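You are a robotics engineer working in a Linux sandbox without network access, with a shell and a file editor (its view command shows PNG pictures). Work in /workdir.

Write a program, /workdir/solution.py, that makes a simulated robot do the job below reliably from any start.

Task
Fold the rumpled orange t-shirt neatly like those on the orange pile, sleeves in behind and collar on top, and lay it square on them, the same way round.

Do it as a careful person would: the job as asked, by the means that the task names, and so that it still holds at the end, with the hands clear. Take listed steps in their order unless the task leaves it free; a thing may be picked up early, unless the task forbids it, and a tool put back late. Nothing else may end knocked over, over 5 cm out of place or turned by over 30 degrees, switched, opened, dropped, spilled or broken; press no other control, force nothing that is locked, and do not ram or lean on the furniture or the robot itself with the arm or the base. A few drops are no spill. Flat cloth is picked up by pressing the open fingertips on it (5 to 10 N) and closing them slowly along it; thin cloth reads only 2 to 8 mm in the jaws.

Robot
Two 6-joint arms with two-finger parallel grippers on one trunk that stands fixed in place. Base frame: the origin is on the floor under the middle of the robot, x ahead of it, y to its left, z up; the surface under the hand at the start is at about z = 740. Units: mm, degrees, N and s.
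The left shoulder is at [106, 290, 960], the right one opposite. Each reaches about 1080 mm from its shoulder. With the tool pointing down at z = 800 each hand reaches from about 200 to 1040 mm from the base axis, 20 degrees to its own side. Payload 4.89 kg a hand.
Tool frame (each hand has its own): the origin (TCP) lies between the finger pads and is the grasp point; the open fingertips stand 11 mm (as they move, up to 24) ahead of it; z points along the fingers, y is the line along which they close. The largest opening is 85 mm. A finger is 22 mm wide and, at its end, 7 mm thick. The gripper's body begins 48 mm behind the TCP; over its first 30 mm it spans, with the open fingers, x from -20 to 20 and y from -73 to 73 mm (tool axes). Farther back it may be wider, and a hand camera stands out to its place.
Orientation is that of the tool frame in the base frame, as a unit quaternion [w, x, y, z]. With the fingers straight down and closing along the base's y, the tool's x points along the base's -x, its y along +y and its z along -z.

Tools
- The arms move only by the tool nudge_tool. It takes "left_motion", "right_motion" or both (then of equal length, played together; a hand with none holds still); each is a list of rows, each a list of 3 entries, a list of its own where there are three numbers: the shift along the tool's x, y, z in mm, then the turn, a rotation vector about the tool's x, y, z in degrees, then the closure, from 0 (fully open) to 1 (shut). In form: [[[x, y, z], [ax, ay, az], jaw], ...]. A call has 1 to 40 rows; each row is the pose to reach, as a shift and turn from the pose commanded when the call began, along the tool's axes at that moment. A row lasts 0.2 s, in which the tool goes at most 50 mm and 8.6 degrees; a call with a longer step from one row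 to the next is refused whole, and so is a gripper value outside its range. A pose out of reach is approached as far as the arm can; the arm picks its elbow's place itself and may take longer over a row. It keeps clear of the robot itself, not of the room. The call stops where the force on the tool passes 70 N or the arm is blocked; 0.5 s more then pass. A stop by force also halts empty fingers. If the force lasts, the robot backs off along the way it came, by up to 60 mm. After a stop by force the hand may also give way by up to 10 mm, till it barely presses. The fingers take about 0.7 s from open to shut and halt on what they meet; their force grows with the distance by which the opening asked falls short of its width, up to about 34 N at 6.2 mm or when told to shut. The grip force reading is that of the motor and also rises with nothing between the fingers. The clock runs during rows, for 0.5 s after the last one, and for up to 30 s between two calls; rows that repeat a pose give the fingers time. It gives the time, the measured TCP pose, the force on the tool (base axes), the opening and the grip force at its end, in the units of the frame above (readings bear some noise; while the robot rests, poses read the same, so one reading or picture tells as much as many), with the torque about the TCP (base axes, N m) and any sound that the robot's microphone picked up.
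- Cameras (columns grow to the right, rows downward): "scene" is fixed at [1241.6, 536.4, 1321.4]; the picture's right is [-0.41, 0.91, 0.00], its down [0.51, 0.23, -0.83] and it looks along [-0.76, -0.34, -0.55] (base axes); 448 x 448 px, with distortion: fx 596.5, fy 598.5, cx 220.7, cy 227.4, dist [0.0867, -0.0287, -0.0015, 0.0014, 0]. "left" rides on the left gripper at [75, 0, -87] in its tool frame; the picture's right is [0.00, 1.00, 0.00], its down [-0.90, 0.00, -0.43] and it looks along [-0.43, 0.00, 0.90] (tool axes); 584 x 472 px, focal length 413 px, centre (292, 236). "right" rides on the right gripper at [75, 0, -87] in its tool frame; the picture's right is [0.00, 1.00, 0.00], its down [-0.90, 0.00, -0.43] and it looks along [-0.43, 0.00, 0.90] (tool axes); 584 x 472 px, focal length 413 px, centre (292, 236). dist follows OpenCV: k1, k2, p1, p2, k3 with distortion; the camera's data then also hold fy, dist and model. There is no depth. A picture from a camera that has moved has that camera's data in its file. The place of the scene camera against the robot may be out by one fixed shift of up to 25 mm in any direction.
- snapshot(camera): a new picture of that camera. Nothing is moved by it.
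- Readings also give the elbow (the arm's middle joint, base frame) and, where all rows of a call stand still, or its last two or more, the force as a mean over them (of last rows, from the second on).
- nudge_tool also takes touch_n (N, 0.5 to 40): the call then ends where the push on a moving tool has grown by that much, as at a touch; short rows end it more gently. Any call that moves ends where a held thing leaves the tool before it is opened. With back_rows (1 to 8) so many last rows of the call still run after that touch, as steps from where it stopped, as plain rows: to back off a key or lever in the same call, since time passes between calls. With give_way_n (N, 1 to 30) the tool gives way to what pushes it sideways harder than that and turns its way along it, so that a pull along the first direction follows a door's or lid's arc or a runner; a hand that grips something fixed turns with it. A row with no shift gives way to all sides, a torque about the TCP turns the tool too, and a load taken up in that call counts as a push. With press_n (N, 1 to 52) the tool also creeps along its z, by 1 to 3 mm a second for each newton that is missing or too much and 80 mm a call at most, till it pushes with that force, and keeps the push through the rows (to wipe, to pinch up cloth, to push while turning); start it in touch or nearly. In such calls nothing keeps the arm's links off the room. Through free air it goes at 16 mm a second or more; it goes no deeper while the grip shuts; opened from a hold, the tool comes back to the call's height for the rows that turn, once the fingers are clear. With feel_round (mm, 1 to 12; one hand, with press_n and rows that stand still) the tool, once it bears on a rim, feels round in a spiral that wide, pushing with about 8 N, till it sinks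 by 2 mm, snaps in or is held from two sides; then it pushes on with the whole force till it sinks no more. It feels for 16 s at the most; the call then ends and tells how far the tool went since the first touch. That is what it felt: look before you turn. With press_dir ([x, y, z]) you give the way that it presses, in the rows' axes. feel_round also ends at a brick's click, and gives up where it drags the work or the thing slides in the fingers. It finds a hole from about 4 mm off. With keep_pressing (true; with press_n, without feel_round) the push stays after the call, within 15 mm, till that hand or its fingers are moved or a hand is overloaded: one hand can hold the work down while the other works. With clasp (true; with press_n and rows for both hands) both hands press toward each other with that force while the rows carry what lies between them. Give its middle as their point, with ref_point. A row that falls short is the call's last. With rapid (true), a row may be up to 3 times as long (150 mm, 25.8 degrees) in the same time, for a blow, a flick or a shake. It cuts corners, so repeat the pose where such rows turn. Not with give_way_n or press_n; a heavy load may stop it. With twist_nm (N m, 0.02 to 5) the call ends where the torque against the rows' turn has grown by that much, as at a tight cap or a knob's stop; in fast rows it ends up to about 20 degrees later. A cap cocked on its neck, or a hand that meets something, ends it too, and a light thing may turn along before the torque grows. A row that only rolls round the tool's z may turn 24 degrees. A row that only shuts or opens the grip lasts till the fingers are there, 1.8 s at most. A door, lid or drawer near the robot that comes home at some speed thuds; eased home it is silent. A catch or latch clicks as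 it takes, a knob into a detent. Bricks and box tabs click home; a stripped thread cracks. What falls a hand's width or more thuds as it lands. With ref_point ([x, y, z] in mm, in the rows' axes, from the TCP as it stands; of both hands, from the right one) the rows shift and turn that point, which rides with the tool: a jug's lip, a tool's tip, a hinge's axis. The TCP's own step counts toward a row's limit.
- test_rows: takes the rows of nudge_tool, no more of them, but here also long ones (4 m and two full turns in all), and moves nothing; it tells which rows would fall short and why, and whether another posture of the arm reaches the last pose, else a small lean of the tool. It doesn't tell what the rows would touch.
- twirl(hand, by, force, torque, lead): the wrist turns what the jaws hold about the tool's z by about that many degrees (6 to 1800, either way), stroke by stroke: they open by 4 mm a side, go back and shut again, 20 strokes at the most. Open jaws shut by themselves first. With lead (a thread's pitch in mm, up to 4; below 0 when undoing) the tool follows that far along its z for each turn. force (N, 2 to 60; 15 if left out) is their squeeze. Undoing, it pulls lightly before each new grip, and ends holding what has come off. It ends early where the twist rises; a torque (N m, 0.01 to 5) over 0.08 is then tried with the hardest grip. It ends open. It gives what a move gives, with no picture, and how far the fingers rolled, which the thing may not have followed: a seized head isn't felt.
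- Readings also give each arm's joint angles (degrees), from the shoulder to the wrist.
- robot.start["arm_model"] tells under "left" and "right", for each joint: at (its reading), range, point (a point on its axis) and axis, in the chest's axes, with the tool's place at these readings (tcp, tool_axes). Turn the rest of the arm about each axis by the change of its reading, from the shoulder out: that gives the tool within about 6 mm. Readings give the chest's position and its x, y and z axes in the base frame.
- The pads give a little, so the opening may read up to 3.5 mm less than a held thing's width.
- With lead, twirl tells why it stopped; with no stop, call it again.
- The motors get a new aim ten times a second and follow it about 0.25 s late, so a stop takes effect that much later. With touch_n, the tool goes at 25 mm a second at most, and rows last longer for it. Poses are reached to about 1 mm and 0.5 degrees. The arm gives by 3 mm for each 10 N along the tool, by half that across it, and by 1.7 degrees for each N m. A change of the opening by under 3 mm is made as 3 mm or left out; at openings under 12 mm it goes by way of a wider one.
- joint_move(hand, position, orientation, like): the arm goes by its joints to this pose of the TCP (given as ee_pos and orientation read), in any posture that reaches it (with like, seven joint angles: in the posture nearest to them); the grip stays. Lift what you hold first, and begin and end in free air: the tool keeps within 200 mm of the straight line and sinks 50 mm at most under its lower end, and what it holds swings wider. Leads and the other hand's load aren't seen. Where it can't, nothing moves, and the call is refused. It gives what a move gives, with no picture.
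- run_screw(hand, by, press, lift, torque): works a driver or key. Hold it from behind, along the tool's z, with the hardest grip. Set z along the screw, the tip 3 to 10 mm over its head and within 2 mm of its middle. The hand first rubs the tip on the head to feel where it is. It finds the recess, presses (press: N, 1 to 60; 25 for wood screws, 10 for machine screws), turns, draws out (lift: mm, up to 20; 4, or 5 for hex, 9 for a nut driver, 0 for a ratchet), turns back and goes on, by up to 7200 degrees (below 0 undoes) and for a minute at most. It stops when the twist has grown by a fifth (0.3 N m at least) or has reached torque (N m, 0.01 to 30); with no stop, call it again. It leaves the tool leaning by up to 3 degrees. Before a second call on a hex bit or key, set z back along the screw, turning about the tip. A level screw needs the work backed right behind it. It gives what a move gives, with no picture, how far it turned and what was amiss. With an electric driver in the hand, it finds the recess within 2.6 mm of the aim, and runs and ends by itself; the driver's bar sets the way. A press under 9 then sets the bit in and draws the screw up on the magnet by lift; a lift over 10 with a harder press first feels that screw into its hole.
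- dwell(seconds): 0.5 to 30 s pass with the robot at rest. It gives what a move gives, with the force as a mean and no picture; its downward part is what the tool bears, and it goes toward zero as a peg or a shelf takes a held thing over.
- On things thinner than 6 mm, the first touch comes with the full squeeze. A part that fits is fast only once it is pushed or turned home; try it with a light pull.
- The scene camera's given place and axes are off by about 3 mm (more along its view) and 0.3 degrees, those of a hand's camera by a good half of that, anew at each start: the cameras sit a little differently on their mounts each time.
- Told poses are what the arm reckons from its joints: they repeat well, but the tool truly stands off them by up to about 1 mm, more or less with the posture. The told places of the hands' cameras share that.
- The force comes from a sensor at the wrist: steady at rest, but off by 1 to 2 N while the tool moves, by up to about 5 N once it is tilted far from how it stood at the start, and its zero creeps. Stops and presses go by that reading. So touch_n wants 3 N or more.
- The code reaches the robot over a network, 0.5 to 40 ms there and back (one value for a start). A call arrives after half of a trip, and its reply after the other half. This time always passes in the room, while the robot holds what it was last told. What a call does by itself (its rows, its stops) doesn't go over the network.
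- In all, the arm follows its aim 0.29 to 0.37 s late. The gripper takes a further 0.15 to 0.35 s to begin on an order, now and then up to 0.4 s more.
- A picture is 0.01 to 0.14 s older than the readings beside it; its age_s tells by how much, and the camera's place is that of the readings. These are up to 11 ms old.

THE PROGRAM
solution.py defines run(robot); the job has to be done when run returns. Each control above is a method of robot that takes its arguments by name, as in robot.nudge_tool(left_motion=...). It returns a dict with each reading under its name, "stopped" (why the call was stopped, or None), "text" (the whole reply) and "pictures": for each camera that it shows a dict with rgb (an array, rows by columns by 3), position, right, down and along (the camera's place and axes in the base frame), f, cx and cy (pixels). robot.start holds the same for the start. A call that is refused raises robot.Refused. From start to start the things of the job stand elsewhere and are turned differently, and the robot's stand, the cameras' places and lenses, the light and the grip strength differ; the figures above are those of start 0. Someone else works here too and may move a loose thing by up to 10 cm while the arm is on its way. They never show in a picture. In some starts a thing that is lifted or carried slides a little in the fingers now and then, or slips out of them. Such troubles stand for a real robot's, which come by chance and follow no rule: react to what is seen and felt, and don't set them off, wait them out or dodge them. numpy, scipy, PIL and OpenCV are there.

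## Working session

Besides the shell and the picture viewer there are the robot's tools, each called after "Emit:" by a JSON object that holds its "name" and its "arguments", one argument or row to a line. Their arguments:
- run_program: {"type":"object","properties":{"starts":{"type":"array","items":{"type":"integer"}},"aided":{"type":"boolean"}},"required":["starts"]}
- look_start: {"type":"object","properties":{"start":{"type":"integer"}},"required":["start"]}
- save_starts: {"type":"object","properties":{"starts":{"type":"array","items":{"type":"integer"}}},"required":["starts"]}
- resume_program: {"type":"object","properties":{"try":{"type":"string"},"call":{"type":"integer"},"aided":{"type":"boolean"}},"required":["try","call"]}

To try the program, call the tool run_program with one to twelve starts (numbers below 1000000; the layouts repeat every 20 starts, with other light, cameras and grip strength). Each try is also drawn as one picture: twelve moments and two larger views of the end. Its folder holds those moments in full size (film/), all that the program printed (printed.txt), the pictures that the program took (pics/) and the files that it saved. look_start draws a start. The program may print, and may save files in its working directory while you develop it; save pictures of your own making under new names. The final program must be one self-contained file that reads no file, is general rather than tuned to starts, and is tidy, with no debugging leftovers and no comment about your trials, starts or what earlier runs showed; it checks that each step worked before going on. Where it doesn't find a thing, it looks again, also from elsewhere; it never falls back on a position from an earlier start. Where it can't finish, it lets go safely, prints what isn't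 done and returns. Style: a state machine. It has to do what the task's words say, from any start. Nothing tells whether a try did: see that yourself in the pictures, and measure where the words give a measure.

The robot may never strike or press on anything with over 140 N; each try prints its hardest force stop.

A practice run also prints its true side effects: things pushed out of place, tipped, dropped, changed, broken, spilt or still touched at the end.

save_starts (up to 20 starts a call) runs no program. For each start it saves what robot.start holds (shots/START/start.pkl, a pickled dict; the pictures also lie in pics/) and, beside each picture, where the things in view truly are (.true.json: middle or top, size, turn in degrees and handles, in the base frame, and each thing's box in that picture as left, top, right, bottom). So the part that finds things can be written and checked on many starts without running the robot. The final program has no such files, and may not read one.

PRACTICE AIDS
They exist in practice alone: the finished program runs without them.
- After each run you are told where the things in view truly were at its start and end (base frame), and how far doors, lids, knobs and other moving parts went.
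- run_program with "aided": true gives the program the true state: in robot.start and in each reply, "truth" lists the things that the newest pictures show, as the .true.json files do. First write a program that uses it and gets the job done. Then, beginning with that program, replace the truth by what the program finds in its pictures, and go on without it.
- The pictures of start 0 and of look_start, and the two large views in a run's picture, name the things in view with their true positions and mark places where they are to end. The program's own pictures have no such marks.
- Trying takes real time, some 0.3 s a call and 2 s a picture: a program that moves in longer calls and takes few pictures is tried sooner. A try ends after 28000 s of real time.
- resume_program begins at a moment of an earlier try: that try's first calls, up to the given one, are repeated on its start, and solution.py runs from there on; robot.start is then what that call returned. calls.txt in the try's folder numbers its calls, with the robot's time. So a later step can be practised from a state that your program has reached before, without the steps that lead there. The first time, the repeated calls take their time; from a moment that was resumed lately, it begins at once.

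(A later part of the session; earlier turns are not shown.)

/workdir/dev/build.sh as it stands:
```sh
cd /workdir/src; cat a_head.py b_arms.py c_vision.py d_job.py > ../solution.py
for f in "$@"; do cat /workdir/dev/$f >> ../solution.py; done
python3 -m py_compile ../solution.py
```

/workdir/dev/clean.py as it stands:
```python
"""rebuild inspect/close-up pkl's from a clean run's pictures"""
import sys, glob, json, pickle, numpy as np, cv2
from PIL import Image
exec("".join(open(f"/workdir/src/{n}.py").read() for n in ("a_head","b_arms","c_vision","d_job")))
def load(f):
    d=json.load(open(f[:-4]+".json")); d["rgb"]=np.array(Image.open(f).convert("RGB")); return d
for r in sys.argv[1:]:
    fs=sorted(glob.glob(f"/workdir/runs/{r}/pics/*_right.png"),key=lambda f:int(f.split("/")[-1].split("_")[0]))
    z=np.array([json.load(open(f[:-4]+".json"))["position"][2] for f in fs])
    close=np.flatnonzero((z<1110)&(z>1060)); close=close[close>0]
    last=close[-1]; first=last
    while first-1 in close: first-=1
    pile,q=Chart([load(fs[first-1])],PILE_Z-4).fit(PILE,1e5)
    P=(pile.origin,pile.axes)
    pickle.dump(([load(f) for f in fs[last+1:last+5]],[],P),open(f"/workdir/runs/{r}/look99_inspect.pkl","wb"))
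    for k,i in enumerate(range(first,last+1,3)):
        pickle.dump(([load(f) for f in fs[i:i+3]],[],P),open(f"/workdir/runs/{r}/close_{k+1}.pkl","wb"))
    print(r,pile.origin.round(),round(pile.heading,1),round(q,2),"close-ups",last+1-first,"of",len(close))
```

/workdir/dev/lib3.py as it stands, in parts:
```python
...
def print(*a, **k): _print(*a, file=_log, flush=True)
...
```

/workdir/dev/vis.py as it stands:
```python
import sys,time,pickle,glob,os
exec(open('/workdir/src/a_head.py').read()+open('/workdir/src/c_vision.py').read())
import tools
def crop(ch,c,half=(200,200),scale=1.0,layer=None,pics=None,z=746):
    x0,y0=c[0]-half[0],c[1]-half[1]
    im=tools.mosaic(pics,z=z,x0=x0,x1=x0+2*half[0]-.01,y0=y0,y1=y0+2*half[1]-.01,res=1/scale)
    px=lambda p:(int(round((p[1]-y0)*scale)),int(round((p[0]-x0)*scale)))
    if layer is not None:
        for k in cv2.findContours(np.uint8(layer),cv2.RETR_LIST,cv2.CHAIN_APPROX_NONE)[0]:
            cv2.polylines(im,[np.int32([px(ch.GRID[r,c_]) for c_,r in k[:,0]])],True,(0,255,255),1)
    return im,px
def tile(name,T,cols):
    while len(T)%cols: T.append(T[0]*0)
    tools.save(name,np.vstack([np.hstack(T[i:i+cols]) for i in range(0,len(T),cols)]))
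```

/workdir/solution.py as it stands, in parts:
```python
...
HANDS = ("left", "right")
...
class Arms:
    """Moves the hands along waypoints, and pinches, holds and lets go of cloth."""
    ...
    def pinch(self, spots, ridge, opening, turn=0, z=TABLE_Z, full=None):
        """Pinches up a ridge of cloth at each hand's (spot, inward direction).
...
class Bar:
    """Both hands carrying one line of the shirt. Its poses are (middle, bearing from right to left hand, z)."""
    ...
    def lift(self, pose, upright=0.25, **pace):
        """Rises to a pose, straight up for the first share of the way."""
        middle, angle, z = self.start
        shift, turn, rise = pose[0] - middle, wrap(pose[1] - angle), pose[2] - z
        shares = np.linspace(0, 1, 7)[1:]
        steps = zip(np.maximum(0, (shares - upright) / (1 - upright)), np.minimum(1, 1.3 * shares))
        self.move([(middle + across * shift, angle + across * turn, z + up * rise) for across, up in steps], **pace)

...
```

View /workdir/pics/a.png

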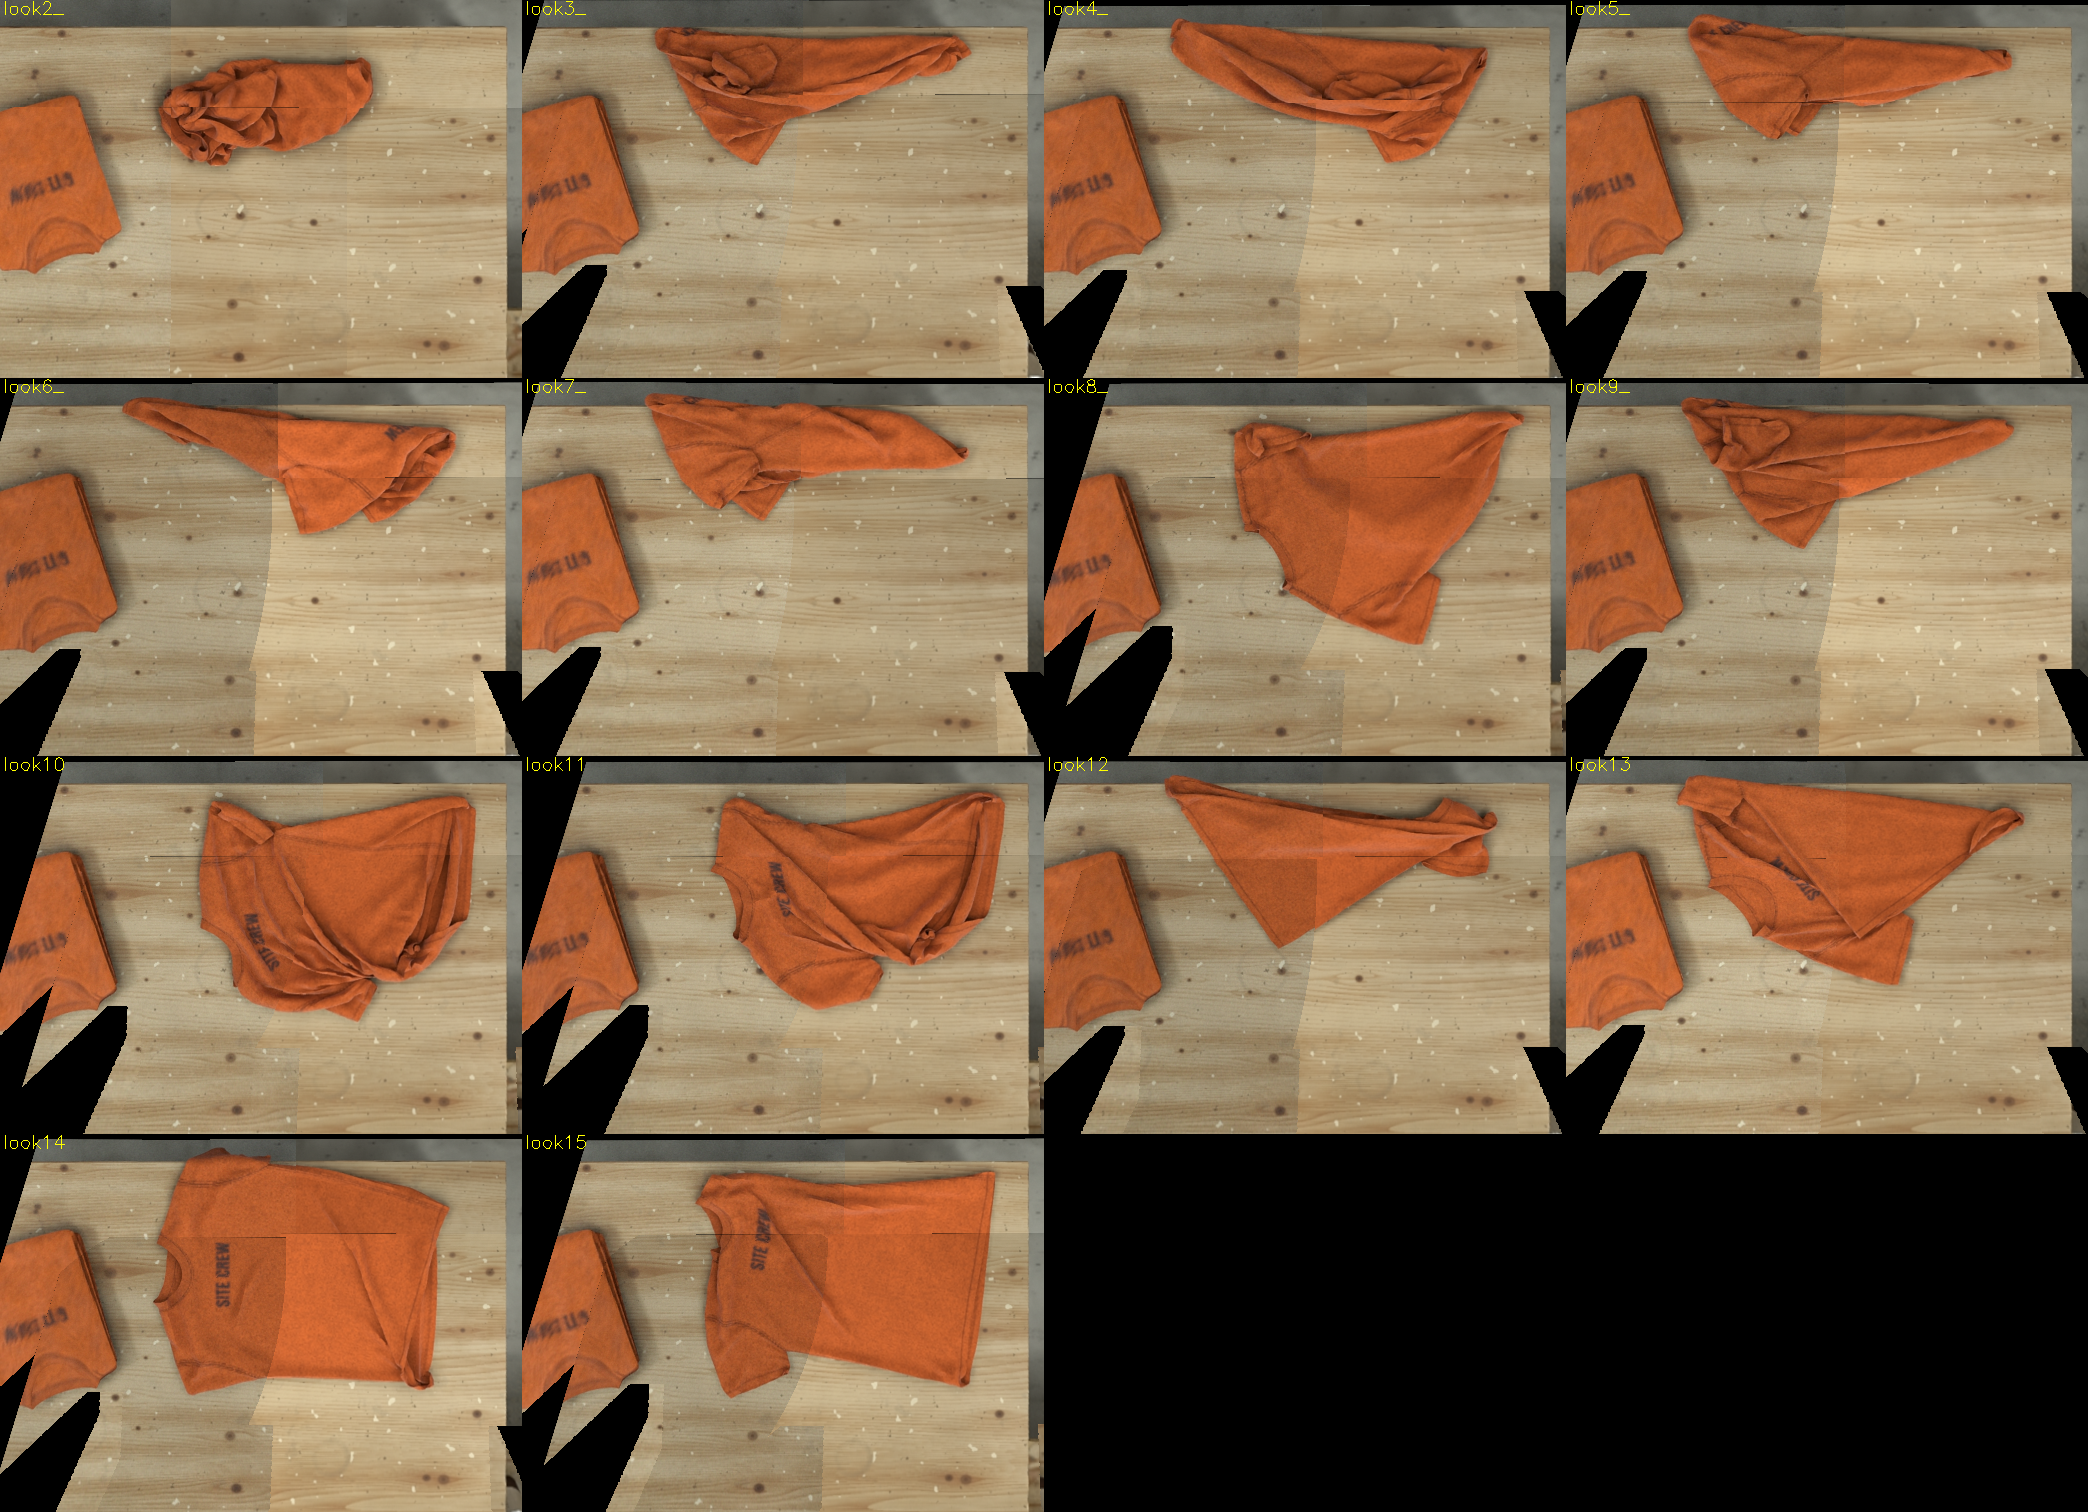

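```bash
cd /workdir/dev; bash build.sh; cp ../solution.py ../solution_v3.py; grep -c "_Spy\|pickle\|open(" ../solution.py; cat > t29.py <<'E'
import numpy as np, mock
exec(open('/workdir/solution.py').read())
class M(mock.Mock):
    jolts=1
    def nudge_tool(s,**k):
        r=super().nudge_tool(**k)
        if 'press_n' in k and s.jolts:
            s.jolts-=1; r['stopped']="stopped in row 10 (left hand): the force on the tool passed its limit at 70 N (the readings are from after the stop); the commanded pose is now the measured one"
        return r
m=M(2); a=Arms(m)
a.pinch({"left":(np.array([384.,273.]),np.array([1.,0])),"right":(np.array([709.,-170.]),np.array([-1.,0]))},-54,32)
print(a.holding,m.n,m.jolts,{h:a.state[h].round() for h in HANDS})
b=Bar(a,8); b.lift((np.array([500.,50.]),100,1380),speed=400); print('lifted',m.n)
E
python3 t29.py; timeout 100 python3 world.py 1 2 19 | cut -c1-400
```

```text
0
{'left', 'right'} 4 0 {'left': array([384., 273., 760., -54.,   0.,   0.,   0.]), 'right': array([ 709., -170.,  760.,  -54.,    0.,    0.,    0.])}
lifted 5
layout 2
  unfold 42s #31 cpu 2.2 (array([ 502., -286.]), 67, array([394., -94.]), 5, 58) l[553, -414]y-33t12l0 r[541, -228]y0t0l0
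  flatten 63s #46 cpu 0.4 (array([610., 254.]), -90, 70) l[367, 231]y-36t0l0 r[811, -90]y-36t0l0
  halve 84s #61 cpu 0.9 (array([563., 211.]), -75, 97) l[827, -74]y-0t0l0 r[393, -74]y-0t0l0
   drag [ 18. 360.]
  stack 99s #72 cpu 0.2  r[732, -764]y-38t0l0
start 2 call 83 LOW left [696. 241. 762.]
start 2 call 83 LOW right [765. -21. 762.]
  stack 124s #88 cpu 0.3 (87, 8) l[696, 242]y-75t0l0 r[765, -19]y-75t0l0
  square_up 129s #94 cpu 0.1 
   push 1 -355
   push 0 62
layout 19
  unfold 41s #31 cpu 2.0 (array([586.,  20.]), 70, array([370., 260.]), -5, 267) l[603, 69]y-30t0l0 r[625, 77]y-0t0l0
  flatten 62s #46 cpu 0.4 (array([622., 608.]), -90, 123) l[400, 584]y134t0l0 r[781, 192]y1t7l0
  halve 84s #61 cpu 1.6 (array([557., 273.]), -65, 103) l[839, 280]y-0t0l0 r[405, 280]y-0t0l0
start 19 call 72 LOW left [683. 325. 762.]
start 19 call 72 LOW right [797.  79. 762.]
  stack 109s #77 cpu 0.5 (80, 59) l[682, 326]y-65t0l0 r[796, 81]y-65t0l0
  square_up 114s #83 cpu 0.1 
```

Emit:
{"name": "run_program", "arguments": {
  "starts": [4006,4013]
}}

```text
start 4006: the program ran to its end; ended at 208 s after 120 calls; force stops 0; side effects: none; picture: runs/058_start4006/film.png
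truly, at the start (base frame, mm): orange t-shirt middle [548.0, 1.0, 781.0], its own corners (two of the hem, then the upper outer ends) [[429.0, 81.0, 742.0], [553.0, 19.0, 741.0], [443.0, -49.0, 743.0], [503.0, 97.0, 741.0]], the middle of its top edge [680.0, -46.0, 749.0], 13% lying open; folded orange t-shirt middle [755.0, -335.0, 769.0], turned -103.0 degrees; folded orange t-shirt middle [768.0, -342.0, 749.0], turned -106.0 degrees
truly, at the end (base frame, mm): orange t-shirt middle [736.0, -328.0, 790.0], its own corners (two of the hem, then the upper outer ends) [[893.0, -314.0, 783.0], [862.0, -411.0, 781.0], [800.0, -296.0, 780.0], [771.0, -367.0, 784.0]], the middle of its top edge [914.0, -364.0, 781.0], 30% lying open
The shirt lies folded on the pile.

start 4013: the program ran to its end; ended at 165 s after 99 calls; force stops 0; side effects: none; picture: runs/058_start4013/film.png
truly, at the start (base frame, mm): orange t-shirt middle [614.0, -75.0, 781.0], its own corners (two of the hem, then the upper outer ends) [[501.0, 12.0, 742.0], [621.0, -58.0, 741.0], [507.0, -119.0, 743.0], [576.0, 22.0, 741.0]], the middle of its top edge [743.0, -132.0, 749.0], 13% lying open; folded orange t-shirt middle [592.0, -372.0, 769.0], turned -95.0 degrees; folded orange t-shirt middle [608.0, -386.0, 749.0], turned -97.0 degrees
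truly, at the end (base frame, mm): orange t-shirt middle [574.0, -372.0, 791.0], its own corners (two of the hem, then the upper outer ends) [[751.0, -303.0, 781.0], [709.0, -405.0, 781.0], [619.0, -338.0, 780.0], [606.0, -393.0, 788.0]], the middle of its top edge [751.0, -392.0, 783.0], 29% lying open
The shirt lies folded on the pile.
```

```bash
cd /workdir; cmp solution.py solution_v3.py && cmp solution.py runs/058_start4006/solution.py && echo same; cd dev; R="058_start4006 058_start4013"; python3 clean.py $R; python3 fin.py f $R 055_start3018 055_start3002
```

```text
same
058_start4006 [ 754. -338.] -13.0 0.99 close-ups 3 of 3
058_start4013 [ 593. -374.] -4.7 0.99 close-ups 3 of 3
```

View /workdir/pics/f.png

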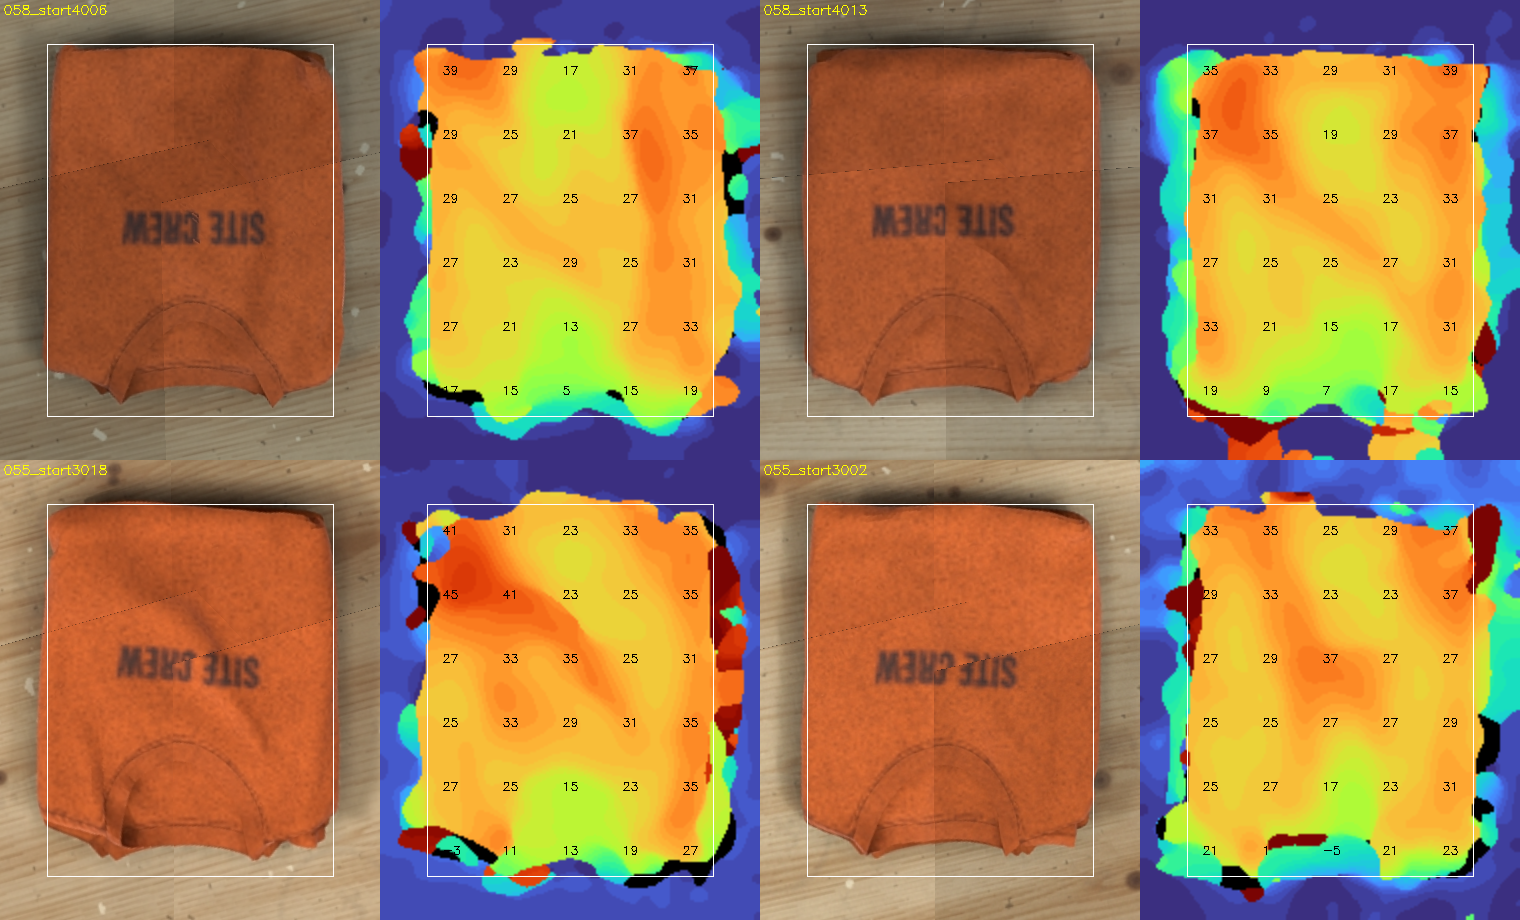

